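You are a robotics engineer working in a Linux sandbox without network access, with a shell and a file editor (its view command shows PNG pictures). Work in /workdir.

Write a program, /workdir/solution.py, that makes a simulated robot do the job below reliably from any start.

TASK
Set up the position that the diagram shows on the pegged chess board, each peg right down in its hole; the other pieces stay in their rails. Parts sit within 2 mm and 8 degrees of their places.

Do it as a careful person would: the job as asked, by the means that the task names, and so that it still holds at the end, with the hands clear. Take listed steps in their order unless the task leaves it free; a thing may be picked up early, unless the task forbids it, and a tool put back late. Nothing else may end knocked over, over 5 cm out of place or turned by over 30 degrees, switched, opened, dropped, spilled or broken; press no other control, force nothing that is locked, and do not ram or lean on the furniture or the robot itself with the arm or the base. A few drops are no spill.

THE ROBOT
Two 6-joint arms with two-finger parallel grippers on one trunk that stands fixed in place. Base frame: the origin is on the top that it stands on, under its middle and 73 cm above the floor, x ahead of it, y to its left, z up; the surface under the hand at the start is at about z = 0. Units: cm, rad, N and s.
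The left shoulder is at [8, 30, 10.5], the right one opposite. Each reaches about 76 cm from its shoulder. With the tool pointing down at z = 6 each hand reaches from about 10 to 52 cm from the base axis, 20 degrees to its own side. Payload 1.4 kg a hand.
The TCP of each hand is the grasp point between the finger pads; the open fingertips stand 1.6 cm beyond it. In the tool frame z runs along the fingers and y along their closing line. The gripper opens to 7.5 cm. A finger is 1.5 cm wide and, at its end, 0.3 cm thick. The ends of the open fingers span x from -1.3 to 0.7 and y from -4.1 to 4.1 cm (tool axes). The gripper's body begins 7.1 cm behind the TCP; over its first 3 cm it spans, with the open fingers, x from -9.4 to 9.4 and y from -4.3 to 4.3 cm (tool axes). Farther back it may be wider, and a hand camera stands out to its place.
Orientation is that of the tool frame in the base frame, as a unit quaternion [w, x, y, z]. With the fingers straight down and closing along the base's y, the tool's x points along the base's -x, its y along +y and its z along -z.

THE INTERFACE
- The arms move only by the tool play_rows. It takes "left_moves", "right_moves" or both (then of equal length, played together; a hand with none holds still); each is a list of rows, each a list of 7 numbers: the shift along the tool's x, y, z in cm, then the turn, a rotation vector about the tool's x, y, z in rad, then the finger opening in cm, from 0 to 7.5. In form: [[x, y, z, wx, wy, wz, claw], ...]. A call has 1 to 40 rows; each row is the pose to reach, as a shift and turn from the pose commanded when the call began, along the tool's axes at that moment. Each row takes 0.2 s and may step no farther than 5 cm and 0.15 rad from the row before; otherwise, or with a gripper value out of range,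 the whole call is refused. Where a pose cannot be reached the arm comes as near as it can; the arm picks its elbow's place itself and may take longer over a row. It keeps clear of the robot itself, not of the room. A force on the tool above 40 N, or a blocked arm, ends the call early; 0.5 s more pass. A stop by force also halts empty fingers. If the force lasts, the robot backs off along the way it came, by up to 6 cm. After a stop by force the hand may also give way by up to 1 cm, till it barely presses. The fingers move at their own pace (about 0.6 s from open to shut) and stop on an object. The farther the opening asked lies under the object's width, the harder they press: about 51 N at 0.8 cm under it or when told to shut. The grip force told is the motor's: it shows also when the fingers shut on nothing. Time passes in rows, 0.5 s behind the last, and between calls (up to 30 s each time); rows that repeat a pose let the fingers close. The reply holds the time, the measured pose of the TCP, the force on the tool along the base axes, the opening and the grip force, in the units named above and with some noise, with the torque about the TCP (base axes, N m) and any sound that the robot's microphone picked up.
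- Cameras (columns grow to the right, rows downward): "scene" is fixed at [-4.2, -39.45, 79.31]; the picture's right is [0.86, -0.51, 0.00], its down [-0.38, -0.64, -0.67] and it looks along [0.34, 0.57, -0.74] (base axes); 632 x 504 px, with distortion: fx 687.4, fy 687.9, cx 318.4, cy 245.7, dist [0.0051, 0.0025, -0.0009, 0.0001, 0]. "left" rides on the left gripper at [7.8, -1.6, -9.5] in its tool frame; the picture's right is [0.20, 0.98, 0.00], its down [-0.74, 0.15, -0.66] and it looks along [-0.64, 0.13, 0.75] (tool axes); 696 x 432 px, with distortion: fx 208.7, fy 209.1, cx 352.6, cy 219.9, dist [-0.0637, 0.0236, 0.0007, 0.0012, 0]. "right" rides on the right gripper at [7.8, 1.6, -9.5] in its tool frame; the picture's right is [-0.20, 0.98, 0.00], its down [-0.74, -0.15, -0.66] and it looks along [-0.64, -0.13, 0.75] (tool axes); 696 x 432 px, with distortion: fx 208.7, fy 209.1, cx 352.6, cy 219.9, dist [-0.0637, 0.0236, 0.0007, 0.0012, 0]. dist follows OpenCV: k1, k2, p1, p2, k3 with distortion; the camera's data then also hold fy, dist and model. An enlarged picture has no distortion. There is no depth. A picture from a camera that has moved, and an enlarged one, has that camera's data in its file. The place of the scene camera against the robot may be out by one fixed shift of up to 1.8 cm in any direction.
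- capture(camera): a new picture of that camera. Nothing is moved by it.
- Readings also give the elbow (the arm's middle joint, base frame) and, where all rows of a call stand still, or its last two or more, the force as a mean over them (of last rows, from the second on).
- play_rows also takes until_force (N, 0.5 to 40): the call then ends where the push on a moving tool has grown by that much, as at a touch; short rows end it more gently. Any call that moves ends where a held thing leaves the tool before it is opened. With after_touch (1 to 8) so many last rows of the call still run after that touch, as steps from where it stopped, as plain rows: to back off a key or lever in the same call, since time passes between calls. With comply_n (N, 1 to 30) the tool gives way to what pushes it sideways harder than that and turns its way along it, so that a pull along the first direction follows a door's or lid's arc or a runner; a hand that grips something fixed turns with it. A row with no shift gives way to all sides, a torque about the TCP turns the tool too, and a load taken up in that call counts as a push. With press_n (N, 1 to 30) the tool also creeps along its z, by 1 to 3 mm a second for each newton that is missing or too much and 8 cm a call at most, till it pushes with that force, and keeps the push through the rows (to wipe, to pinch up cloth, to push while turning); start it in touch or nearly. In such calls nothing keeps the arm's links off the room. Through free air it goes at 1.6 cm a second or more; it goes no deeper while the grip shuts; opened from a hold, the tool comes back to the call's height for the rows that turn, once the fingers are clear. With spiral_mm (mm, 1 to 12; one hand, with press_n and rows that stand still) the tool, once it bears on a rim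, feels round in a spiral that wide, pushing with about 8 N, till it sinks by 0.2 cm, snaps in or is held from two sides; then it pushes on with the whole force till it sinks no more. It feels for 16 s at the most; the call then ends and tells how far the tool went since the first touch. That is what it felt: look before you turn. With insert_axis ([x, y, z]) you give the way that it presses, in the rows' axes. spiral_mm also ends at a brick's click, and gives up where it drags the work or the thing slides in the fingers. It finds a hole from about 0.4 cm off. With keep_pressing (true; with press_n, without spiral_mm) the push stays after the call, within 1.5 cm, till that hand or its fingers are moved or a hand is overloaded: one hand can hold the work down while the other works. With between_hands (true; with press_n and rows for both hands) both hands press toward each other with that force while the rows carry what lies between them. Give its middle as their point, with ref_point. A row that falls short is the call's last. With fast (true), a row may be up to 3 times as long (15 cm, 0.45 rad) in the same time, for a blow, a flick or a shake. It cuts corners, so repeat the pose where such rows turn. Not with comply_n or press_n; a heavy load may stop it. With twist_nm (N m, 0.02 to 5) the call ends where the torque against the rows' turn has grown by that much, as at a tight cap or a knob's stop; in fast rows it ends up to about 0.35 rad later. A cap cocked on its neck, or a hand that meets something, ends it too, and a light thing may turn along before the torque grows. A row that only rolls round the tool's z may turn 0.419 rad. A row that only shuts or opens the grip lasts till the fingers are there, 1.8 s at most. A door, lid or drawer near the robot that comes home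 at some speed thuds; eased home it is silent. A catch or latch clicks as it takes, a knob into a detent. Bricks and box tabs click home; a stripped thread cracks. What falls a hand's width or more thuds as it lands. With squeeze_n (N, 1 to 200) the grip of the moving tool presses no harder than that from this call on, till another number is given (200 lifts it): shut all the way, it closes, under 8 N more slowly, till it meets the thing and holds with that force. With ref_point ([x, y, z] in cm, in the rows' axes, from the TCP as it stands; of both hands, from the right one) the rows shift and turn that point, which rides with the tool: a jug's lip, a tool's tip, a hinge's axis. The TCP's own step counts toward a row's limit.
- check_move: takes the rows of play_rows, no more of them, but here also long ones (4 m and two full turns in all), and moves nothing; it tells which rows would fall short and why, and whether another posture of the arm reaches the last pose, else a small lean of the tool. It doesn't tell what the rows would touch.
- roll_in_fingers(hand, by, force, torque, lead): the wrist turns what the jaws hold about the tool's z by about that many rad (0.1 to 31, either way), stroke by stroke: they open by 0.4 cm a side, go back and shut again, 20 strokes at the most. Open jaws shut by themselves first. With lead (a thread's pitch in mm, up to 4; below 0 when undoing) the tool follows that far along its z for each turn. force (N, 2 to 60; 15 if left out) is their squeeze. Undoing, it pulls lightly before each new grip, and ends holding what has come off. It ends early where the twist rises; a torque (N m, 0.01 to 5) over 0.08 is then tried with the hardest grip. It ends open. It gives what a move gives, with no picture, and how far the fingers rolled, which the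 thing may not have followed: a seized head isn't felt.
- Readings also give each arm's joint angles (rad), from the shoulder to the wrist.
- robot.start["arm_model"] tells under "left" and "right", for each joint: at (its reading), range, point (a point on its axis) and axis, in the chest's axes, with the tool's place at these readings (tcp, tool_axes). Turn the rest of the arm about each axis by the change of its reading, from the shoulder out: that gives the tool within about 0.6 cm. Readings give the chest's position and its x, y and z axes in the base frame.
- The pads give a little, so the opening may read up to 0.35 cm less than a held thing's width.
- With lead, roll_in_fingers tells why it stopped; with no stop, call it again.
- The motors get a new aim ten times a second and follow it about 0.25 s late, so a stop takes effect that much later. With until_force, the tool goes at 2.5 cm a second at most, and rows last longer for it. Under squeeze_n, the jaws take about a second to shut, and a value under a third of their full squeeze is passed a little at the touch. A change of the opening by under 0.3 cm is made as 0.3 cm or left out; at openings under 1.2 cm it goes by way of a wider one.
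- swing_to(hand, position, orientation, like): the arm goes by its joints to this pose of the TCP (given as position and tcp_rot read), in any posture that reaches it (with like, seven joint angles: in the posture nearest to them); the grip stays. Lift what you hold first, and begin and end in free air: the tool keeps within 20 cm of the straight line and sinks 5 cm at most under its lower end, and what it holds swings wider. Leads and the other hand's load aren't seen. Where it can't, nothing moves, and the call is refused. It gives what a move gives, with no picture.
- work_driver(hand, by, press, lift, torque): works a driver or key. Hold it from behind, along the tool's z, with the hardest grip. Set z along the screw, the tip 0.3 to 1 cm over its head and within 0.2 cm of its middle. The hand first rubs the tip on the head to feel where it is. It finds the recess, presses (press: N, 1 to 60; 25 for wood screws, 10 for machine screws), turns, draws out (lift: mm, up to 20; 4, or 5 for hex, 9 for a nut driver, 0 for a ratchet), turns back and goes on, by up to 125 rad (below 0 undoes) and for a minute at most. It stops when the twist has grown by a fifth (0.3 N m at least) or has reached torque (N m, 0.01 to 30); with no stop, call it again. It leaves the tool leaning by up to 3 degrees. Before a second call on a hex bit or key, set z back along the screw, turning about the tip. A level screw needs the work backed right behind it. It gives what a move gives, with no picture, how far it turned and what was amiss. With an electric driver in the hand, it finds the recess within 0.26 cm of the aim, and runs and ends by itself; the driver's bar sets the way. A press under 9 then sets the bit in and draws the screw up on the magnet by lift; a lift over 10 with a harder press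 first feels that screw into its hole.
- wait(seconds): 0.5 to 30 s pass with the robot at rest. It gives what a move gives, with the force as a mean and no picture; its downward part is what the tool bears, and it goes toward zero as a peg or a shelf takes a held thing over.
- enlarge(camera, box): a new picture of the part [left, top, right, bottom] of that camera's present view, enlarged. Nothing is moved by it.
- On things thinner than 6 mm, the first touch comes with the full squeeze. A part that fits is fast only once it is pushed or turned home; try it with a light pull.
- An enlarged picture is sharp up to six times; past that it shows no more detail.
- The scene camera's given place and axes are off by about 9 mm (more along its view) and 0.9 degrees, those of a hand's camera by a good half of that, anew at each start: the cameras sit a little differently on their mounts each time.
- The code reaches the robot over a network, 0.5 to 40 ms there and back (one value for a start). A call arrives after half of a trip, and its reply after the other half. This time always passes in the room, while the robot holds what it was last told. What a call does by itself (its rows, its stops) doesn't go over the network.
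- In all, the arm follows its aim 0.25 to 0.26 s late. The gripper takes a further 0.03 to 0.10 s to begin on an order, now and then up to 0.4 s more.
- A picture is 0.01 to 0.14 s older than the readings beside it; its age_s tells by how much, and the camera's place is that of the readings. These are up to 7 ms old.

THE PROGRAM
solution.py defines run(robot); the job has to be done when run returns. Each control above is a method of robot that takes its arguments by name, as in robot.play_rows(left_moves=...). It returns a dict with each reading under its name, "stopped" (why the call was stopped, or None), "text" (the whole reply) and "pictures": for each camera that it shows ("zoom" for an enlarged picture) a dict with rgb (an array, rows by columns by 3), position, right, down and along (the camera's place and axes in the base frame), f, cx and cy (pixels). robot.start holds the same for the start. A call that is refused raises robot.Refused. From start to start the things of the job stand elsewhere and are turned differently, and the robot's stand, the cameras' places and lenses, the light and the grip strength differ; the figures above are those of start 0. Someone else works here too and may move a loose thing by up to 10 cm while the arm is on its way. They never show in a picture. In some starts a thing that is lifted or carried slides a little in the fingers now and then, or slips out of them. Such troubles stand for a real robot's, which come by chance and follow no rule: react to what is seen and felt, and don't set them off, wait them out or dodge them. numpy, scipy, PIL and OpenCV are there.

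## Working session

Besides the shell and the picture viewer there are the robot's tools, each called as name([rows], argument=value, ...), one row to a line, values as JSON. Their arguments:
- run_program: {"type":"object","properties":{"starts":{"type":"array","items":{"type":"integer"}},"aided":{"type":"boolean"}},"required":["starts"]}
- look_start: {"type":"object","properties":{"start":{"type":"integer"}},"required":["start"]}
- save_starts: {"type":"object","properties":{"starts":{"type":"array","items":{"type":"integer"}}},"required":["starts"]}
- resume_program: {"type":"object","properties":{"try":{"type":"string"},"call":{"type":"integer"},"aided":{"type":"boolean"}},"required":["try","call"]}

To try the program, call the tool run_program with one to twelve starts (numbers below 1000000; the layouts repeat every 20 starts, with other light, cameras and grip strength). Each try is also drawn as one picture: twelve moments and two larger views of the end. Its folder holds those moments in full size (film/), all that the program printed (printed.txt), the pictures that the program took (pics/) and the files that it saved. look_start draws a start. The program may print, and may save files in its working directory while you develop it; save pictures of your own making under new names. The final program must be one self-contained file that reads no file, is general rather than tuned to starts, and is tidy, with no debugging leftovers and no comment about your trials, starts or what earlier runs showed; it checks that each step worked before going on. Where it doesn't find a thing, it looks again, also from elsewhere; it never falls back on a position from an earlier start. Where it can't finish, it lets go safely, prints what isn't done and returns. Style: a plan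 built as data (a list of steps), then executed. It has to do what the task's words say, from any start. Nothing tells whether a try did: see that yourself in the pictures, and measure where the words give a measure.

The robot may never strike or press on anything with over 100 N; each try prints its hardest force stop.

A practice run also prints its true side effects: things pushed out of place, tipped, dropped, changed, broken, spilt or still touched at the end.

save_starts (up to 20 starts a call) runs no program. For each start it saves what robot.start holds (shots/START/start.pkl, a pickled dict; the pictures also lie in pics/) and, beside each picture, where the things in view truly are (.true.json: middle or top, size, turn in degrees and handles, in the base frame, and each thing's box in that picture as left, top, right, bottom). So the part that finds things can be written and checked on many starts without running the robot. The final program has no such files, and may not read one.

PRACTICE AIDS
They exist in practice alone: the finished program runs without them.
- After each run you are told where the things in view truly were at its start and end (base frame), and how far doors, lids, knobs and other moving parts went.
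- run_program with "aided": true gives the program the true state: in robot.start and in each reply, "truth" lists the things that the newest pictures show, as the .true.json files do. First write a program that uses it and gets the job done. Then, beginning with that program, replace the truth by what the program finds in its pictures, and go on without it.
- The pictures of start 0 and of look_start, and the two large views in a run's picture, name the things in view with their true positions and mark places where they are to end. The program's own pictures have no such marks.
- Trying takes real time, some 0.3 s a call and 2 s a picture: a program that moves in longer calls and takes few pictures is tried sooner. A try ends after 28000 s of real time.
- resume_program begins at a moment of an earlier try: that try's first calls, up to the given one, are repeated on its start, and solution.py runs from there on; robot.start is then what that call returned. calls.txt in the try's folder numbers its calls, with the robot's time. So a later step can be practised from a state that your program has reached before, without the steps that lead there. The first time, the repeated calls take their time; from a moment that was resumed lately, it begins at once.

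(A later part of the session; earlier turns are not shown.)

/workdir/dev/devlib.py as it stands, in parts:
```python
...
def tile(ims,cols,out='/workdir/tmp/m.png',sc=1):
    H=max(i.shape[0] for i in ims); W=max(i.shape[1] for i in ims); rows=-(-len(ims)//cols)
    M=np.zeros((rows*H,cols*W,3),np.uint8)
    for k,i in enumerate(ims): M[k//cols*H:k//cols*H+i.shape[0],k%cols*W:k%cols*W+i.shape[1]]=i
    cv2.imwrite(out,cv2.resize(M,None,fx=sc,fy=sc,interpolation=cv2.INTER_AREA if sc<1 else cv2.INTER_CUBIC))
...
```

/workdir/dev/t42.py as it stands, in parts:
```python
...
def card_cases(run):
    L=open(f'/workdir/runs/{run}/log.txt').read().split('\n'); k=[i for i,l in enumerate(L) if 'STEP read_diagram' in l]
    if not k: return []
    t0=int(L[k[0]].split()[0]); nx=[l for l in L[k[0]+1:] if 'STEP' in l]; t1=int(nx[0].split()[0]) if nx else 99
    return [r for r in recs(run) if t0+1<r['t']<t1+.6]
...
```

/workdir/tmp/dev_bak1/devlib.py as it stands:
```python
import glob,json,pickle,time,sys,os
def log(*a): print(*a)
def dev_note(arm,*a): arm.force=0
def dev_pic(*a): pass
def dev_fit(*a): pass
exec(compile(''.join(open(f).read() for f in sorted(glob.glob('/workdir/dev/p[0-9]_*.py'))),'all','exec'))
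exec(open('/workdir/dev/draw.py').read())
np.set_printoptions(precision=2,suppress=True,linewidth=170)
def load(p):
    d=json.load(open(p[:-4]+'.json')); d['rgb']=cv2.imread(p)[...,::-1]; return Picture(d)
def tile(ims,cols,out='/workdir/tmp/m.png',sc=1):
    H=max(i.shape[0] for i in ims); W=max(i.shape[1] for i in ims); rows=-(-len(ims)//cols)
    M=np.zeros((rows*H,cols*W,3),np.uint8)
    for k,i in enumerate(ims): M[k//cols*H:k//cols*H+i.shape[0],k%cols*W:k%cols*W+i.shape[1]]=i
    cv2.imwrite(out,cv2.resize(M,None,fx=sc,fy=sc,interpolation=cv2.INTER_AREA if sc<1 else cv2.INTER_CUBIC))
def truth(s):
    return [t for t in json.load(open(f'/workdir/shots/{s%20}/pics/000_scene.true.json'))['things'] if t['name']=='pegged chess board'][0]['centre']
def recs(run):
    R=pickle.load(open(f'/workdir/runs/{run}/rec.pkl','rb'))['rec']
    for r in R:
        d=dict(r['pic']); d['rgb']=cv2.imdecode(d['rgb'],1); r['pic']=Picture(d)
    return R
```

run_program(starts=[72,92,112,101,103,105,107,109,113,116,118,119], aided=true)

```text
start 72: the program ran to its end; ended at 50 s after 45 calls; force stops 0; side effects: none; picture: runs/021_start72/film.png
truly, at the start (base frame, cm): pegged chess board middle [36.7, -10.0, 2.1], turned -90.0 degrees; pegged white rook middle [25.2, 9.1, 4.5], turned -90.0 degrees; pegged white pawn middle [34.4, 9.1, 4.2], turned -90.0 degrees; pegged white king middle [39.0, 11.9, 5.6], turned -90.0 degrees; pegged white knight middle [48.2, 11.8, 4.8], turned -90.0 degrees; pegged black bishop middle [25.2, -31.9, 4.9], turned 90.0 degrees; pegged black king middle [34.4, -31.9, 5.6], turned 90.0 degrees; pegged black pawn middle [43.6, -31.9, 4.2], turned 90.0 degrees; pegged black knight middle [39.0, -29.0, 4.8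], turned 90.0 degrees; peg rail middle [36.7, -30.5, 2.0], turned -90.0 degrees; pegged black queen middle [48.2, -29.1, 5.1], turned 90.0 degrees; pegged black rook middle [29.8, -29.1, 4.5], turned 90.0 degrees; pegged white queen middle [29.8, 11.9, 5.1], turned -90.0 degrees; peg rail middle [36.7, 10.5, 2.0], turned -90.0 degrees; pegged white bishop middle [43.6, 9.1, 4.9], turned -90.0 degrees; chess project board middle [37.2, -10.0, 0.5], turned -90.0 degrees
truly, at the end (base frame, cm): pegged chess board middle [36.7, -10.0, 2.1], turned -90.0 degrees; pegged white rook middle [25.2, 9.1, 4.5], turned -90.0 degrees; pegged white pawn middle [34.4, 9.1, 4.2], turned -90.0 degrees; pegged white king middle [39.0, 11.9, 5.6], turned -90.0 degrees; pegged white knight middle [48.2, 11.8, 4.8], turned -90.0 degrees; pegged black bishop middle [25.2, -31.9, 4.9], turned 90.0 degrees; pegged black king middle [34.4, -31.9, 5.6], turned 90.0 degrees; pegged black pawn middle [43.6, -31.9, 4.2], turned 90.0 degrees; pegged black knight middle [39.0, -29.0, 4.8], turned 90.0 degrees; peg rail middle [36.7, -30.5, 2.0], turned -90.0 degrees; pegged black rook middle [29.8, -29.1, 4.5], turned 90.0 degrees; pegged black queen middle [48.2, -29.1, 5.1], turned 90.0 degrees; chess project board middle [37.2, -10.0, 0.5], turned -90.0 degrees; chess diagram middle [64.6, -18.6, 13.3], turned -89.0 degrees; pegged white queen middle [29.8, 11.9, 5.1], turned -90.0 degrees; peg rail middle [36.7, 10.5, 2.0], turned -90.0 degrees
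The diagram shows: white pawn b3, black king c7, white rook d1, black bishop e6, white knight f4, white king g2, black pawn g6
prep True pieces OK

start 92: the program ran to its end; ended at 50 s after 45 calls; force stops 0; side effects: none; picture: runs/021_start92/film.png
truly, at the start (base frame, cm): pegged chess board middle [36.7, -10.0, 2.1], turned -90.0 degrees; pegged white rook middle [25.2, 9.1, 4.5], turned -90.0 degrees; pegged white pawn middle [34.4, 9.1, 4.2], turned -90.0 degrees; pegged white king middle [39.0, 11.9, 5.6], turned -90.0 degrees; pegged white knight middle [48.2, 11.8, 4.8], turned -90.0 degrees; pegged black bishop middle [25.2, -31.9, 4.9], turned 90.0 degrees; pegged black king middle [34.4, -31.9, 5.6], turned 90.0 degrees; pegged black pawn middle [43.6, -31.9, 4.2], turned 90.0 degrees; pegged black knight middle [39.0, -29.0, 4.8], turned 90.0 degrees; peg rail middle [36.7, -30.5, 2.0], turned -90.0 degrees; pegged black queen middle [48.2, -29.1, 5.1], turned 90.0 degrees; pegged black rook middle [29.8, -29.1, 4.5], turned 90.0 degrees; pegged white queen middle [29.8, 11.9, 5.1], turned -90.0 degrees; peg rail middle [36.7, 10.5, 2.0], turned -90.0 degrees; pegged white bishop middle [43.6, 9.1, 4.9], turned -90.0 degrees; chess project board middle [37.2, -10.0, 0.5], turned -90.0 degrees
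truly, at the end (base frame, cm): pegged chess board middle [36.7, -10.0, 2.1], turned -90.0 degrees; pegged white rook middle [25.2, 9.1, 4.5], turned -90.0 degrees; pegged white pawn middle [34.4, 9.1, 4.2], turned -90.0 degrees; pegged white king middle [39.0, 11.9, 5.6], turned -90.0 degrees; pegged white knight middle [48.2, 11.8, 4.8], turned -90.0 degrees; pegged black bishop middle [25.2, -31.9, 4.9], turned 90.0 degrees; pegged black king middle [34.4, -31.9, 5.6], turned 90.0 degrees; pegged black pawn middle [43.6, -31.9, 4.2], turned 90.0 degrees; pegged black knight middle [39.0, -29.0, 4.8], turned 90.0 degrees; peg rail middle [36.7, -30.5, 2.0], turned -90.0 degrees; pegged black rook middle [29.8, -29.1, 4.5], turned 90.0 degrees; pegged black queen middle [48.2, -29.1, 5.1], turned 90.0 degrees; chess project board middle [37.2, -10.0, 0.5], turned -90.0 degrees; chess diagram middle [64.6, -18.6, 13.3], turned -89.0 degrees; pegged white queen middle [29.8, 11.9, 5.1], turned -90.0 degrees; peg rail middle [36.7, 10.5, 2.0], turned -90.0 degrees
The diagram shows: white pawn b3, black king c7, white rook d1, black bishop e6, white knight f4, white king g2, black pawn g6
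prep True pieces OK

start 112: the program ran to its end; ended at 47 s after 40 calls; force stops 0; side effects: none; picture: runs/021_start112/film.png
truly, at the start (base frame, cm): pegged chess board middle [36.7, -10.0, 2.1], turned -90.0 degrees; pegged white rook middle [25.2, 9.1, 4.5], turned -90.0 degrees; pegged white pawn middle [34.4, 9.1, 4.2], turned -90.0 degrees; pegged white king middle [39.0, 11.9, 5.6], turned -90.0 degrees; pegged white knight middle [48.2, 11.8, 4.8], turned -90.0 degrees; pegged black bishop middle [25.2, -31.9, 4.9], turned 90.0 degrees; pegged black king middle [34.4, -31.9, 5.6], turned 90.0 degrees; pegged black pawn middle [43.6, -31.9, 4.2], turned 90.0 degrees; pegged black knight middle [39.0, -29.0, 4.8], turned 90.0 degrees; peg rail middle [36.7, -30.5, 2.0], turned -90.0 degrees; pegged black queen middle [48.2, -29.1, 5.1], turned 90.0 degrees; pegged black rook middle [29.8, -29.1, 4.5], turned 90.0 degrees; pegged white queen middle [29.8, 11.9, 5.1], turned -90.0 degrees; peg rail middle [36.7, 10.5, 2.0], turned -90.0 degrees; pegged white bishop middle [43.6, 9.1, 4.9], turned -90.0 degrees; chess project board middle [37.2, -10.0, 0.5], turned -90.0 degrees
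truly, at the end (base frame, cm): pegged chess board middle [36.7, -10.0, 2.1], turned -90.0 degrees; pegged white rook middle [25.2, 9.1, 4.5], turned -90.0 degrees; pegged white pawn middle [34.4, 9.1, 4.2], turned -90.0 degrees; pegged white king middle [39.0, 11.9, 5.6], turned -90.0 degrees; pegged white knight middle [48.2, 11.8, 4.8], turned -90.0 degrees; pegged black bishop middle [25.2, -31.9, 4.9], turned 90.0 degrees; pegged black king middle [34.4, -31.9, 5.6], turned 90.0 degrees; pegged black pawn middle [43.6, -31.9, 4.2], turned 90.0 degrees; pegged black rook middle [29.8, -29.1, 4.5], turned 90.0 degrees; pegged black knight middle [39.0, -29.0, 4.8], turned 90.0 degrees; peg rail middle [36.7, -30.5, 2.0], turned -90.0 degrees; pegged black queen middle [48.2, -29.1, 5.1], turned 90.0 degrees; chess project board middle [37.2, -10.0, 0.5], turned -90.0 degrees; pegged white queen middle [29.8, 11.9, 5.1], turned -90.0 degrees; peg rail middle [36.7, 10.5, 2.0], turned -90.0 degrees; pegged white bishop middle [43.6, 9.1, 4.9], turned -90.0 degrees
The diagram shows: white pawn b3, black king c7, white rook d1, black bishop e6, white knight f4, white king g2, black pawn g6
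prep True pieces OK

start 101: the program ran to its end; ended at 47 s after 40 calls; force stops 0; side effects: none; picture: runs/021_start101/film.png
truly, at the start (base frame, cm): pegged chess board middle [36.7, -5.0, 2.1], turned -90.0 degrees; pegged white rook middle [25.2, 14.1, 4.5], turned -90.0 degrees; pegged white pawn middle [34.4, 14.1, 4.2], turned -90.0 degrees; pegged white king middle [39.0, 16.9, 5.6], turned -90.0 degrees; pegged white knight middle [48.2, 16.8, 4.8], turned -90.0 degrees; pegged black bishop middle [25.2, -26.9, 4.9], turned 90.0 degrees; pegged black king middle [34.4, -26.9, 5.6], turned 90.0 degrees; pegged black pawn middle [43.6, -26.9, 4.2], turned 90.0 degrees; pegged black knight middle [39.0, -24.0, 4.8], turned 90.0 degrees; peg rail middle [36.7, -25.5, 2.0], turned -90.0 degrees; pegged black queen middle [48.2, -24.1, 5.1], turned 90.0 degrees; pegged black rook middle [29.8, -24.1, 4.5], turned 90.0 degrees; peg rail middle [36.7, 15.5, 2.0], turned -90.0 degrees; pegged white queen middle [29.8, 16.9, 5.1], turned -90.0 degrees; pegged white bishop middle [43.6, 14.1, 4.9], turned -90.0 degrees; chess project board middle [37.2, -5.0, 0.5], turned -90.0 degrees
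truly, at the end (base frame, cm): pegged chess board middle [36.7, -5.0, 2.1], turned -90.0 degrees; pegged white rook middle [25.2, 14.1, 4.5], turned -90.0 degrees; pegged white pawn middle [34.4, 14.1, 4.2], turned -90.0 degrees; pegged white king middle [39.0, 16.9, 5.6], turned -90.0 degrees; pegged white knight middle [48.2, 16.8, 4.8], turned -90.0 degrees; pegged black bishop middle [25.2, -26.9, 4.9], turned 90.0 degrees; pegged black king middle [34.4, -26.9, 5.6], turned 90.0 degrees; pegged black pawn middle [43.6, -26.9, 4.2], turned 90.0 degrees; pegged black rook middle [29.8, -24.1, 4.5], turned 90.0 degrees; pegged black knight middle [39.0, -24.0, 4.8], turned 90.0 degrees; peg rail middle [36.7, -25.5, 2.0], turned -90.0 degrees; pegged black queen middle [48.2, -24.1, 5.1], turned 90.0 degrees; pegged white queen middle [29.8, 16.9, 5.1], turned -90.0 degrees; peg rail middle [36.7, 15.5, 2.0], turned -90.0 degrees; chess project board middle [37.2, -5.0, 0.5], turned -90.0 degrees; pegged white bishop middle [43.6, 14.1, 4.9], turned -90.0 degrees
The diagram shows: white pawn b3, black king c7, white rook d1, black bishop e6, white knight f4, white king g2, black pawn g6
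prep True pieces OK

start 103: the program ran to its end; ended at 41 s after 35 calls; force stops 0; side effects: none; picture: runs/021_start103/film.png
truly, at the start (base frame, cm): pegged chess board middle [31.7, 10.0, 2.1], turned -90.0 degrees; pegged white rook middle [20.2, 29.1, 4.5], turned -90.0 degrees; pegged white pawn middle [29.4, 29.1, 4.2], turned -90.0 degrees; pegged white king middle [34.0, 31.9, 5.6], turned -90.0 degrees; pegged white knight middle [43.2, 31.8, 4.8], turned -90.0 degrees; pegged black bishop middle [20.2, -11.9, 4.9], turned 90.0 degrees; pegged black king middle [29.4, -11.9, 5.6], turned 90.0 degrees; pegged black pawn middle [38.6, -11.9, 4.2], turned 90.0 degrees; pegged white bishop middle [38.6, 29.1, 4.9], turned -90.0 degrees; peg rail middle [31.7, 30.5, 2.0], turned -90.0 degrees; pegged white queen middle [24.8, 31.9, 5.1], turned -90.0 degrees; pegged black queen middle [43.2, -9.1, 5.1], turned 90.0 degrees; pegged black knight middle [34.0, -9.0, 4.8], turned 90.0 degrees; peg rail middle [31.7, -10.5, 2.0], turned -90.0 degrees; chess project board middle [32.2, 10.0, 0.5], turned -90.0 degrees; chess diagram middle [59.5, 10.0, 13.3], turned -90.0 degrees
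truly, at the end (base frame, cm): pegged chess board middle [31.7, 10.0, 2.1], turned -90.0 degrees; pegged white rook middle [20.2, 29.1, 4.5], turned -90.0 degrees; pegged white pawn middle [29.4, 29.1, 4.2], turned -90.0 degrees; pegged white king middle [34.0, 31.9, 5.6], turned -90.0 degrees; pegged white knight middle [43.2, 31.8, 4.8], turned -90.0 degrees; pegged black bishop middle [20.2, -11.9, 4.9], turned 90.0 degrees; pegged black king middle [29.4, -11.9, 5.6], turned 90.0 degrees; pegged black pawn middle [38.6, -11.9, 4.2], turned 90.0 degrees; pegged black knight middle [34.0, -9.0, 4.8], turned 90.0 degrees; peg rail middle [31.7, -10.5, 2.0], turned -90.0 degrees; pegged black rook middle [24.8, -9.1, 4.5], turned 90.0 degrees; pegged black queen middle [43.2, -9.1, 5.1], turned 90.0 degrees; pegged white queen middle [24.8, 31.9, 5.1], turned -90.0 degrees; pegged white bishop middle [38.6, 29.1, 4.9], turned -90.0 degrees; peg rail middle [31.7, 30.5, 2.0], turned -90.0 degrees; chess project board middle [32.2, 10.0, 0.5], turned -90.0 degrees
The diagram shows: white pawn b3, black king c7, white rook d1, black bishop e6, white knight f4, white king g2, black pawn g6
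prep True pieces OK

start 105: the program ran to its end; ended at 46 s after 40 calls; force stops 0; side effects: none; picture: runs/021_start105/film.png
truly, at the start (base frame, cm): pegged chess board middle [36.7, 0.0, 2.1], turned -90.0 degrees; pegged white rook middle [25.2, 19.1, 4.5], turned -90.0 degrees; pegged white pawn middle [34.4, 19.1, 4.2], turned -90.0 degrees; pegged white king middle [39.0, 21.9, 5.6], turned -90.0 degrees; pegged white knight middle [48.2, 21.8, 4.8], turned -90.0 degrees; pegged black bishop middle [25.2, -21.9, 4.9], turned 90.0 degrees; pegged black king middle [34.4, -21.9, 5.6], turned 90.0 degrees; pegged black pawn middle [43.6, -21.9, 4.2], turned 90.0 degrees; pegged black knight middle [39.0, -19.0, 4.8], turned 90.0 degrees; pegged white bishop middle [43.6, 19.1, 4.9], turned -90.0 degrees; peg rail middle [36.7, 20.5, 2.0], turned -90.0 degrees; pegged white queen middle [29.8, 21.9, 5.1], turned -90.0 degrees; peg rail middle [36.7, -20.5, 2.0], turned -90.0 degrees; pegged black queen middle [48.2, -19.1, 5.1], turned 90.0 degrees; pegged black rook middle [29.8, -19.1, 4.5], turned 90.0 degrees; chess project board middle [37.2, 0.0, 0.5], turned -90.0 degrees
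truly, at the end (base frame, cm): pegged chess board middle [36.7, 0.0, 2.1], turned -90.0 degrees; pegged white rook middle [25.2, 19.1, 4.5], turned -90.0 degrees; pegged white pawn middle [34.4, 19.1, 4.2], turned -90.0 degrees; pegged white king middle [39.0, 21.9, 5.6], turned -90.0 degrees; pegged white knight middle [48.2, 21.8, 4.8], turned -90.0 degrees; pegged black bishop middle [25.2, -21.9, 4.9], turned 90.0 degrees; pegged black king middle [34.4, -21.9, 5.6], turned 90.0 degrees; pegged black pawn middle [43.6, -21.9, 4.2], turned 90.0 degrees; pegged black rook middle [29.8, -19.1, 4.5], turned 90.0 degrees; pegged black knight middle [39.0, -19.0, 4.8], turned 90.0 degrees; peg rail middle [36.7, -20.5, 2.0], turned -90.0 degrees; pegged black queen middle [48.2, -19.1, 5.1], turned 90.0 degrees; pegged white queen middle [29.8, 21.9, 5.1], turned -90.0 degrees; peg rail middle [36.7, 20.5, 2.0], turned -90.0 degrees; pegged white bishop middle [43.6, 19.1, 4.9], turned -90.0 degrees; chess project board middle [37.2, 0.0, 0.5], turned -90.0 degrees
The diagram shows: white pawn b3, black king c7, white rook d1, black bishop e6, white knight f4, white king g2, black pawn g6
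prep True pieces OK

start 107: the program ran to its end; ended at 42 s after 35 calls; force stops 0; side effects: none; picture: runs/021_start107/film.png
truly, at the start (base frame, cm): pegged chess board middle [31.7, -5.0, 2.1], turned -90.0 degrees; pegged white rook middle [20.2, 14.1, 4.5], turned -90.0 degrees; pegged white pawn middle [29.4, 14.1, 4.2], turned -90.0 degrees; pegged white king middle [34.0, 16.9, 5.6], turned -90.0 degrees; pegged white knight middle [43.2, 16.8, 4.8], turned -90.0 degrees; pegged black bishop middle [20.2, -26.9, 4.9], turned 90.0 degrees; pegged black king middle [29.4, -26.9, 5.6], turned 90.0 degrees; pegged black pawn middle [38.6, -26.9, 4.2], turned 90.0 degrees; pegged black queen middle [43.2, -24.1, 5.1], turned 90.0 degrees; pegged black knight middle [34.0, -24.0, 4.8], turned 90.0 degrees; peg rail middle [31.7, -25.5, 2.0], turned -90.0 degrees; pegged white bishop middle [38.6, 14.1, 4.9], turned -90.0 degrees; pegged black rook middle [24.8, -24.1, 4.5], turned 90.0 degrees; peg rail middle [31.7, 15.5, 2.0], turned -90.0 degrees; pegged white queen middle [24.8, 16.9, 5.1], turned -90.0 degrees; chess project board middle [32.2, -5.0, 0.5], turned -90.0 degrees
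truly, at the end (base frame, cm): pegged chess board middle [31.7, -5.0, 2.1], turned -90.0 degrees; pegged white rook middle [20.2, 14.1, 4.5], turned -90.0 degrees; pegged white pawn middle [29.4, 14.1, 4.2], turned -90.0 degrees; pegged white king middle [34.0, 16.9, 5.6], turned -90.0 degrees; pegged white knight middle [43.2, 16.8, 4.8], turned -90.0 degrees; pegged black bishop middle [20.2, -26.9, 4.9], turned 90.0 degrees; pegged black king middle [29.4, -26.9, 5.6], turned 90.0 degrees; pegged black pawn middle [38.6, -26.9, 4.2], turned 90.0 degrees; pegged black knight middle [34.0, -24.0, 4.8], turned 90.0 degrees; peg rail middle [31.7, -25.5, 2.0], turned -90.0 degrees; pegged black rook middle [24.8, -24.1, 4.5], turned 90.0 degrees; pegged black queen middle [43.2, -24.1, 5.1], turned 90.0 degrees; chess project board middle [32.2, -5.0, 0.5], turned -90.0 degrees; pegged white queen middle [24.8, 16.9, 5.1], turned -90.0 degrees; peg rail middle [31.7, 15.5, 2.0], turned -90.0 degrees; pegged white bishop middle [38.6, 14.1, 4.9], turned -90.0 degrees
The diagram shows: white pawn b3, black king c7, white rook d1, black bishop e6, white knight f4, white king g2, black pawn g6
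prep True pieces OK

start 109: the program ran to its end; ended at 43 s after 35 calls; force stops 0; side effects: none; picture: runs/021_start109/film.png
truly, at the start (base frame, cm): pegged chess board middle [36.7, -5.0, 2.1], turned -90.0 degrees; pegged white rook middle [25.2, 14.1, 4.5], turned -90.0 degrees; pegged white pawn middle [34.4, 14.1, 4.2], turned -90.0 degrees; pegged white king middle [39.0, 16.9, 5.6], turned -90.0 degrees; pegged white knight middle [48.2, 16.8, 4.8], turned -90.0 degrees; pegged black bishop middle [25.2, -26.9, 4.9], turned 90.0 degrees; pegged black king middle [34.4, -26.9, 5.6], turned 90.0 degrees; pegged black pawn middle [43.6, -26.9, 4.2], turned 90.0 degrees; pegged black knight middle [39.0, -24.0, 4.8], turned 90.0 degrees; peg rail middle [36.7, -25.5, 2.0], turned -90.0 degrees; pegged black queen middle [48.2, -24.1, 5.1], turned 90.0 degrees; pegged black rook middle [29.8, -24.1, 4.5], turned 90.0 degrees; peg rail middle [36.7, 15.5, 2.0], turned -90.0 degrees; pegged white bishop middle [43.6, 14.1, 4.9], turned -90.0 degrees; pegged white queen middle [29.8, 16.9, 5.1], turned -90.0 degrees; chess project board middle [37.2, -5.0, 0.5], turned -90.0 degrees
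truly, at the end (base frame, cm): pegged chess board middle [36.7, -5.0, 2.1], turned -90.0 degrees; pegged white rook middle [25.2, 14.1, 4.5], turned -90.0 degrees; pegged white pawn middle [34.4, 14.1, 4.2], turned -90.0 degrees; pegged white king middle [39.0, 16.9, 5.6], turned -90.0 degrees; pegged white knight middle [48.2, 16.8, 4.8], turned -90.0 degrees; pegged black bishop middle [25.2, -26.9, 4.9], turned 90.0 degrees; pegged black king middle [34.4, -26.9, 5.6], turned 90.0 degrees; pegged black pawn middle [43.6, -26.9, 4.2], turned 90.0 degrees; pegged black knight middle [39.0, -24.0, 4.8], turned 90.0 degrees; pegged black rook middle [29.8, -24.1, 4.5], turned 90.0 degrees; peg rail middle [36.7, -25.5, 2.0], turned -90.0 degrees; pegged black queen middle [48.2, -24.1, 5.1], turned 90.0 degrees; pegged white queen middle [29.8, 16.9, 5.1], turned -90.0 degrees; chess project board middle [37.2, -5.0, 0.5], turned -90.0 degrees; peg rail middle [36.7, 15.5, 2.0], turned -90.0 degrees; pegged white bishop middle [43.6, 14.1, 4.9], turned -90.0 degrees
The diagram shows: white pawn b3, black king c7, white rook d1, black bishop e6, white knight f4, white king g2, black pawn g6
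prep True pieces OK

start 113: the program ran to its end; ended at 51 s after 45 calls; force stops 0; side effects: none; picture: runs/021_start113/film.png
truly, at the start (base frame, cm): pegged chess board middle [36.7, 5.0, 2.1], turned -90.0 degrees; pegged white rook middle [25.2, 24.1, 4.5], turned -90.0 degrees; pegged white pawn middle [34.4, 24.1, 4.2], turned -90.0 degrees; pegged white king middle [39.0, 26.9, 5.6], turned -90.0 degrees; pegged white knight middle [48.2, 26.8, 4.8], turned -90.0 degrees; pegged black bishop middle [25.2, -16.9, 4.9], turned 90.0 degrees; pegged black king middle [34.4, -16.9, 5.6], turned 90.0 degrees; pegged black pawn middle [43.6, -16.9, 4.2], turned 90.0 degrees; pegged white bishop middle [43.6, 24.1, 4.9], turned -90.0 degrees; peg rail middle [36.7, 25.5, 2.0], turned -90.0 degrees; pegged white queen middle [29.8, 26.9, 5.1], turned -90.0 degrees; pegged black knight middle [39.0, -14.0, 4.8], turned 90.0 degrees; peg rail middle [36.7, -15.5, 2.0], turned -90.0 degrees; pegged black queen middle [48.2, -14.1, 5.1], turned 90.0 degrees; pegged black rook middle [29.8, -14.1, 4.5], turned 90.0 degrees; chess project board middle [37.2, 5.0, 0.5], turned -90.0 degrees
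truly, at the end (base frame, cm): pegged chess board middle [36.7, 5.0, 2.1], turned -90.0 degrees; pegged white rook middle [25.2, 24.1, 4.5], turned -90.0 degrees; pegged white pawn middle [34.4, 24.1, 4.2], turned -90.0 degrees; pegged white king middle [39.0, 26.9, 5.6], turned -90.0 degrees; pegged white knight middle [48.2, 26.8, 4.8], turned -90.0 degrees; pegged black bishop middle [25.2, -16.9, 4.9], turned 90.0 degrees; pegged black king middle [34.4, -16.9, 5.6], turned 90.0 degrees; pegged black pawn middle [43.6, -16.9, 4.2], turned 90.0 degrees; pegged black knight middle [39.0, -14.0, 4.8], turned 90.0 degrees; pegged black rook middle [29.8, -14.1, 4.5], turned 90.0 degrees; peg rail middle [36.7, -15.5, 2.0], turned -90.0 degrees; pegged black queen middle [48.2, -14.1, 5.1], turned 90.0 degrees; pegged white queen middle [29.8, 26.9, 5.1], turned -90.0 degrees; peg rail middle [36.7, 25.5, 2.0], turned -90.0 degrees; pegged white bishop middle [43.6, 24.1, 4.9], turned -90.0 degrees; chess project board middle [37.2, 5.0, 0.5], turned -90.0 degrees
The diagram shows: white pawn b3, black king c7, white rook d1, black bishop e6, white knight f4, white king g2, black pawn g6
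prep True pieces OK

start 116: the program ran to its end; ended at 42 s after 35 calls; force stops 0; side effects: none; picture: runs/021_start116/film.png
truly, at the start (base frame, cm): pegged chess board middle [36.7, 0.0, 2.1], turned -90.0 degrees; pegged white rook middle [25.2, 19.1, 4.5], turned -90.0 degrees; pegged white pawn middle [34.4, 19.1, 4.2], turned -90.0 degrees; pegged white king middle [39.0, 21.9, 5.6], turned -90.0 degrees; pegged white knight middle [48.2, 21.8, 4.8], turned -90.0 degrees; pegged black bishop middle [25.2, -21.9, 4.9], turned 90.0 degrees; pegged black king middle [34.4, -21.9, 5.6], turned 90.0 degrees; pegged black pawn middle [43.6, -21.9, 4.2], turned 90.0 degrees; pegged black knight middle [39.0, -19.0, 4.8], turned 90.0 degrees; pegged white bishop middle [43.6, 19.1, 4.9], turned -90.0 degrees; peg rail middle [36.7, 20.5, 2.0], turned -90.0 degrees; peg rail middle [36.7, -20.5, 2.0], turned -90.0 degrees; pegged white queen middle [29.8, 21.9, 5.1], turned -90.0 degrees; pegged black queen middle [48.2, -19.1, 5.1], turned 90.0 degrees; pegged black rook middle [29.8, -19.1, 4.5], turned 90.0 degrees; chess project board middle [37.2, 0.0, 0.5], turned -90.0 degrees
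truly, at the end (base frame, cm): pegged chess board middle [36.7, 0.0, 2.1], turned -90.0 degrees; pegged white rook middle [25.2, 19.1, 4.5], turned -90.0 degrees; pegged white pawn middle [34.4, 19.1, 4.2], turned -90.0 degrees; pegged white king middle [39.0, 21.9, 5.6], turned -90.0 degrees; pegged white knight middle [48.2, 21.8, 4.8], turned -90.0 degrees; pegged black bishop middle [25.2, -21.9, 4.9], turned 90.0 degrees; pegged black king middle [34.4, -21.9, 5.6], turned 90.0 degrees; pegged black pawn middle [43.6, -21.9, 4.2], turned 90.0 degrees; pegged black knight middle [39.0, -19.0, 4.8], turned 90.0 degrees; peg rail middle [36.7, -20.5, 2.0], turned -90.0 degrees; pegged black rook middle [29.8, -19.1, 4.5], turned 90.0 degrees; pegged black queen middle [48.2, -19.1, 5.1], turned 90.0 degrees; pegged white queen middle [29.8, 21.9, 5.1], turned -90.0 degrees; peg rail middle [36.7, 20.5, 2.0], turned -90.0 degrees; chess project board middle [37.2, 0.0, 0.5], turned -90.0 degrees; pegged white bishop middle [43.6, 19.1, 4.9], turned -90.0 degrees
The diagram shows: white pawn b3, black king c7, white rook d1, black bishop e6, white knight f4, white king g2, black pawn g6
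prep True pieces OK

start 118: the program ran to its end; ended at 46 s after 40 calls; force stops 0; side effects: none; picture: runs/021_start118/film.png
truly, at the start (base frame, cm): pegged chess board middle [36.7, 0.0, 2.1], turned -90.0 degrees; pegged white rook middle [25.2, 19.1, 4.5], turned -90.0 degrees; pegged white pawn middle [34.4, 19.1, 4.2], turned -90.0 degrees; pegged white king middle [39.0, 21.9, 5.6], turned -90.0 degrees; pegged white knight middle [48.2, 21.8, 4.8], turned -90.0 degrees; pegged black bishop middle [25.2, -21.9, 4.9], turned 90.0 degrees; pegged black king middle [34.4, -21.9, 5.6], turned 90.0 degrees; pegged black pawn middle [43.6, -21.9, 4.2], turned 90.0 degrees; pegged black knight middle [39.0, -19.0, 4.8], turned 90.0 degrees; pegged white bishop middle [43.6, 19.1, 4.9], turned -90.0 degrees; peg rail middle [36.7, 20.5, 2.0], turned -90.0 degrees; peg rail middle [36.7, -20.5, 2.0], turned -90.0 degrees; pegged white queen middle [29.8, 21.9, 5.1], turned -90.0 degrees; pegged black queen middle [48.2, -19.1, 5.1], turned 90.0 degrees; pegged black rook middle [29.8, -19.1, 4.5], turned 90.0 degrees; chess project board middle [37.2, 0.0, 0.5], turned -90.0 degrees
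truly, at the end (base frame, cm): pegged chess board middle [36.7, 0.0, 2.1], turned -90.0 degrees; pegged white rook middle [25.2, 19.1, 4.5], turned -90.0 degrees; pegged white pawn middle [34.4, 19.1, 4.2], turned -90.0 degrees; pegged white king middle [39.0, 21.9, 5.6], turned -90.0 degrees; pegged white knight middle [48.2, 21.8, 4.8], turned -90.0 degrees; pegged black bishop middle [25.2, -21.9, 4.9], turned 90.0 degrees; pegged black king middle [34.4, -21.9, 5.6], turned 90.0 degrees; pegged black pawn middle [43.6, -21.9, 4.2], turned 90.0 degrees; pegged black rook middle [29.8, -19.1, 4.5], turned 90.0 degrees; pegged black knight middle [39.0, -19.0, 4.8], turned 90.0 degrees; peg rail middle [36.7, -20.5, 2.0], turned -90.0 degrees; pegged black queen middle [48.2, -19.1, 5.1], turned 90.0 degrees; pegged white queen middle [29.8, 21.9, 5.1], turned -90.0 degrees; peg rail middle [36.7, 20.5, 2.0], turned -90.0 degrees; pegged white bishop middle [43.6, 19.1, 4.9], turned -90.0 degrees; chess project board middle [37.2, 0.0, 0.5], turned -90.0 degrees
The diagram shows: white pawn b3, black king c7, white rook d1, black bishop e6, white knight f4, white king g2, black pawn g6
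prep True pieces OK

start 119: the program ran to its end; ended at 43 s after 35 calls; force stops 0; side effects: none; picture: runs/021_start119/film.png
truly, at the start (base frame, cm): pegged chess board middle [36.7, 0.0, 2.1], turned -90.0 degrees; pegged white rook middle [25.2, 19.1, 4.5], turned -90.0 degrees; pegged white pawn middle [34.4, 19.1, 4.2], turned -90.0 degrees; pegged white king middle [39.0, 21.9, 5.6], turned -90.0 degrees; pegged white knight middle [48.2, 21.8, 4.8], turned -90.0 degrees; pegged black bishop middle [25.2, -21.9, 4.9], turned 90.0 degrees; pegged black king middle [34.4, -21.9, 5.6], turned 90.0 degrees; pegged black pawn middle [43.6, -21.9, 4.2], turned 90.0 degrees; pegged black knight middle [39.0, -19.0, 4.8], turned 90.0 degrees; pegged white bishop middle [43.6, 19.1, 4.9], turned -90.0 degrees; peg rail middle [36.7, 20.5, 2.0], turned -90.0 degrees; peg rail middle [36.7, -20.5, 2.0], turned -90.0 degrees; pegged white queen middle [29.8, 21.9, 5.1], turned -90.0 degrees; pegged black queen middle [48.2, -19.1, 5.1], turned 90.0 degrees; pegged black rook middle [29.8, -19.1, 4.5], turned 90.0 degrees; chess project board middle [37.2, 0.0, 0.5], turned -90.0 degrees
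truly, at the end (base frame, cm): pegged chess board middle [36.7, 0.0, 2.1], turned -90.0 degrees; pegged white rook middle [25.2, 19.1, 4.5], turned -90.0 degrees; pegged white pawn middle [34.4, 19.1, 4.2], turned -90.0 degrees; pegged white king middle [39.0, 21.9, 5.6], turned -90.0 degrees; pegged white knight middle [48.2, 21.8, 4.8], turned -90.0 degrees; pegged black bishop middle [25.2, -21.9, 4.9], turned 90.0 degrees; pegged black king middle [34.4, -21.9, 5.6], turned 90.0 degrees; pegged black pawn middle [43.6, -21.9, 4.2], turned 90.0 degrees; pegged black knight middle [39.0, -19.0, 4.8], turned 90.0 degrees; peg rail middle [36.7, -20.5, 2.0], turned -90.0 degrees; pegged black rook middle [29.8, -19.1, 4.5], turned 90.0 degrees; pegged black queen middle [48.2, -19.1, 5.1], turned 90.0 degrees; pegged white queen middle [29.8, 21.9, 5.1], turned -90.0 degrees; peg rail middle [36.7, 20.5, 2.0], turned -90.0 degrees; chess project board middle [37.2, 0.0, 0.5], turned -90.0 degrees; pegged white bishop middle [43.6, 19.1, 4.9], turned -90.0 degrees
The diagram shows: white pawn b3, black king c7, white rook d1, black bishop e6, white knight f4, white king g2, black pawn g6
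prep True pieces OK
```

```bash
cd /workdir/runs && for d in 021_*; do echo "== $d glyph: $(grep -h glyph $d/log.txt | awk '{printf "%s:%s/%s/%s ", substr($3,1,2),$4,$5,$6}')"; grep -h "\]\] \[\[" $d/log.txt | sed 's/^[^]]*\]\]//' | sed 's/\[\[[0-9]\. .*[0-9]\.\]\] \[\[/ [[/' | cut -c1-120; grep -h "TROUBLE" $d/log.txt; done; grep -h "  fingers" 021_*/log.txt | awk '{print $NF}' | sort | head -5
```

```text
== 021_start101 glyph: pa:0.1/2.7/1.10 ro:0.3/4.0/1.11 kn:0.5/3.2/1.87 ki:0.1/3.6/1.10 ki:0.1/3.7/0.63 bi:0.2/2.8/0.38 kn:0.5/3.2/1.90 pa:0.0/2.8/0.23 
 [[0.5  0.66 0.55 0.86 0.75 0.82]]  [[0.28 0.37 0.29 0.3  0.43 0.33]]
 [[0.05 0.07 0.07 0.12 0.11 0.13]] [[0.19 1.   1.   1.   1.   1.  ]] [[0.42 0.26 0.34 0.27 0.42 0.31]]
 [[0.12 0.1  0.11 0.12 0.11 0.14]] [[1.19 2.   2.   2.   2.   2.  ]] [[0.4  0.18 0.25 0.26 0.42 0.22]]
== 021_start103 glyph: pa:0.2/2.8/1.13 ro:0.2/4.1/1.13 kn:0.5/3.2/1.69 ki:0.1/3.7/1.12 ki:0.0/3.5/0.57 bi:0.2/2.7/0.33 pa:0.2/2.8/0.24 
 [[0.56 0.76 0.59 0.82 0.71 0.81]]  [[0.27 0.35 0.29 0.34 0.45 0.34]]
 [[0.06 0.06 0.07 0.09 0.09 0.11]]  [[0.34 0.24 0.33 0.18 0.44 0.31]]
== 021_start105 glyph: pa:0.1/2.8/1.04 ro:0.1/4.1/1.05 kn:0.6/3.2/1.56 ki:0.0/3.6/1.05 ki:0.1/3.7/0.65 bi:0.1/2.7/0.45 pa:0.1/2.8/0.24 
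 [[0.5  0.6  0.55 0.76 0.71 0.8 ]]  [[0.18 0.41 0.32 0.32 0.43 0.36]]
 [[0.13 0.14 0.17 0.18 0.17 0.19]]  [[0.3  0.12 0.32 0.23 0.44 0.24]]
 [[0.13 0.14 0.17 0.17 0.17 0.19]]  [[0.28 0.15 0.26 0.25 0.46 0.28]]
== 021_start107 glyph: pa:0.3/2.8/1.11 ro:0.3/4.2/1.11 kn:0.3/3.2/1.71 ki:0.1/3.6/1.11 ki:0.0/3.5/0.56 bi:0.2/2.7/0.35 pa:0.2/2.8/0.18 
 [[0.51 0.67 0.56 0.75 0.72 0.76]]  [[0.25 0.4  0.38 0.35 0.38 0.28]]
 [[0.1  0.09 0.11 0.13 0.14 0.15]]  [[0.43 0.21 0.34 0.26 0.46 0.27]]
== 021_start109 glyph: pa:0.3/2.9/1.05 ro:0.3/4.1/1.04 kn:0.5/3.2/1.59 ki:0.1/3.6/1.04 ki:0.1/3.6/0.62 bi:0.1/2.7/0.42 pa:0.1/2.8/0.19 
 [[0.53 0.69 0.59 0.75 0.73 0.76]]  [[0.28 0.36 0.38 0.34 0.39 0.33]]
 [[0.1  0.08 0.11 0.12 0.14 0.15]] [[0.63 1.   1.   1.   1.   1.  ]] [[0.47 0.25 0.31 0.29 0.45 0.31]]
== 021_start112 glyph: pa:0.0/2.8/1.17 ro:0.1/4.1/1.08 kn:0.7/3.3/1.91 ki:0.0/3.6/1.14 ki:0.1/3.7/0.69 bi:0.1/2.7/0.57 pa:0.2/2.8/0.28 
 [[0.52 0.71 0.59 0.78 0.74 0.77]]  [[0.26 0.39 0.35 0.31 0.42 0.33]]
 [[0.1  0.1  0.11 0.11 0.12 0.13]]  [[0.28 0.14 0.27 0.22 0.41 0.21]]
 [[0.11 0.1  0.12 0.11 0.11 0.13]]  [[0.31 0.15 0.28 0.2  0.41 0.21]]
== 021_start113 glyph: pa:0.1/2.8/1.06 ro:0.2/4.0/1.06 kn:0.6/3.1/1.49 ki:0.1/3.6/1.06 ki:0.1/3.6/0.62 bi:0.2/2.6/0.40 pa:0.1/2.7/0.23 
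 [[0.6  0.74 0.62 0.85 0.8  0.86]]  [[0.28 0.42 0.29 0.3  0.4  0.34]]
 [[0.1  0.1  0.11 0.14 0.15 0.17]]  [[0.34 0.12 0.34 0.2  0.38 0.12]]
 [[0.11 0.11 0.13 0.14 0.15 0.17]]  [[0.33 0.1  0.3  0.21 0.41 0.2 ]]
 [[0.12 0.12 0.14 0.15 0.16 0.17]]  [[0.38 0.07 0.29 0.24 0.44 0.26]]
== 021_start116 glyph: pa:0.1/2.8/1.13 ro:0.1/4.1/1.08 kn:0.5/3.2/1.74 ki:0.0/3.6/1.10 ki:0.1/3.6/0.66 bi:0.1/2.7/0.46 pa:0.1/2.8/0.21 
 [[0.52 0.66 0.58 0.74 0.71 0.8 ]]  [[0.23 0.37 0.39 0.35 0.47 0.32]]
 [[0.1  0.09 0.13 0.15 0.16 0.18]]  [[0.36 0.21 0.24 0.2  0.44 0.22]]
== 021_start118 glyph: pa:0.0/2.8/1.16 ro:0.3/4.0/1.12 kn:0.5/3.2/1.80 ki:0.0/3.6/1.13 ki:0.0/3.5/0.57 bi:0.1/2.7/0.33 kn:0.5/3.4/1.82 pa:0.3/2.9/0.23 
 [[0.53 0.7  0.59 0.81 0.75 0.82]]  [[0.23 0.39 0.31 0.36 0.43 0.35]]
 [[0.12 0.09 0.12 0.15 0.16 0.19]]  [[0.31 0.11 0.33 0.09 0.45 0.25]]
 [[0.14 0.11 0.15 0.15 0.16 0.19]]  [[0.25 0.15 0.31 0.21 0.44 0.29]]
== 021_start119 glyph: pa:0.1/2.8/1.09 ro:0.2/4.0/1.09 kn:0.6/3.2/1.62 ki:0.0/3.6/1.08 ki:0.2/3.6/0.59 bi:0.2/2.8/0.32 pa:0.2/2.8/0.18 
 [[0.54 0.68 0.55 0.7  0.69 0.71]]  [[0.25 0.38 0.39 0.33 0.43 0.29]]
 [[0.09 0.08 0.1  0.12 0.13 0.15]]  [[0.37 0.2  0.33 0.23 0.44 0.27]]
== 021_start72 glyph: pa:0.0/2.7/1.04 ro:0.1/4.1/1.02 kn:0.5/3.2/1.58 ki:0.0/3.6/1.01 ki:0.0/3.6/0.66 bi:0.4/2.9/0.49 pa:0.3/2.7/0.27 
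 [[0.58 0.74 0.6  0.83 0.73 0.74]]  [[0.2  0.37 0.33 0.31 0.39 0.28]]
 [[0.15 0.18 0.21 0.15 0.19 0.21]]  [[0.33 0.11 0.25 0.21 0.43 0.15]]
 [[0.15 0.18 0.21 0.14 0.18 0.21]]  [[0.32 0.06 0.23 0.21 0.37 0.1 ]]
 [[0.14 0.16 0.2  0.17 0.19 0.21]]  [[0.36 0.09 0.27 0.22 0.39 0.17]]
== 021_start92 glyph: pa:0.3/2.8/1.00 ro:0.5/3.8/1.00 kn:1.0/3.3/1.28 ki:0.2/3.7/1.00 ki:0.2/3.6/0.70 bi:0.3/2.8/0.57 pa:0.3/2.7/0.27 
 [[0.61 0.77 0.68 0.85 0.81 0.87]]  [[0.25 0.37 0.39 0.35 0.41 0.27]]
 [[0.13 0.13 0.16 0.14 0.17 0.17]]  [[0.26 0.12 0.25 0.17 0.42 0.13]]
 [[0.14 0.13 0.16 0.14 0.16 0.18]]  [[0.31 0.06 0.26 0.16 0.37 0.12]]
 [[0.13 0.13 0.15 0.14 0.17 0.18]]  [[0.32 0.09 0.26 0.19 0.42 0.2 ]]
0.69
0.70
0.70
0.71
0.72
```

```bash
cd /workdir/dev && cat > t44.py <<'EOF'
exec(open('t42.py').read().split("if __name__")[0])
ims=[]
for run in ('021_start72','021_start92','021_start112'):
    C=[r for r in card_cases(run) if r.f>230]; print(run,len(C))
    ims+=[r['pic'].rgb[::-1,::-1,::-1].astype(np.uint8) for r in C[:2]]
tile(ims,2,'/tmp/m.png',.9)
EOF
python t44.py
```

```text
021_start72 2
021_start92 2
021_start112 2
```

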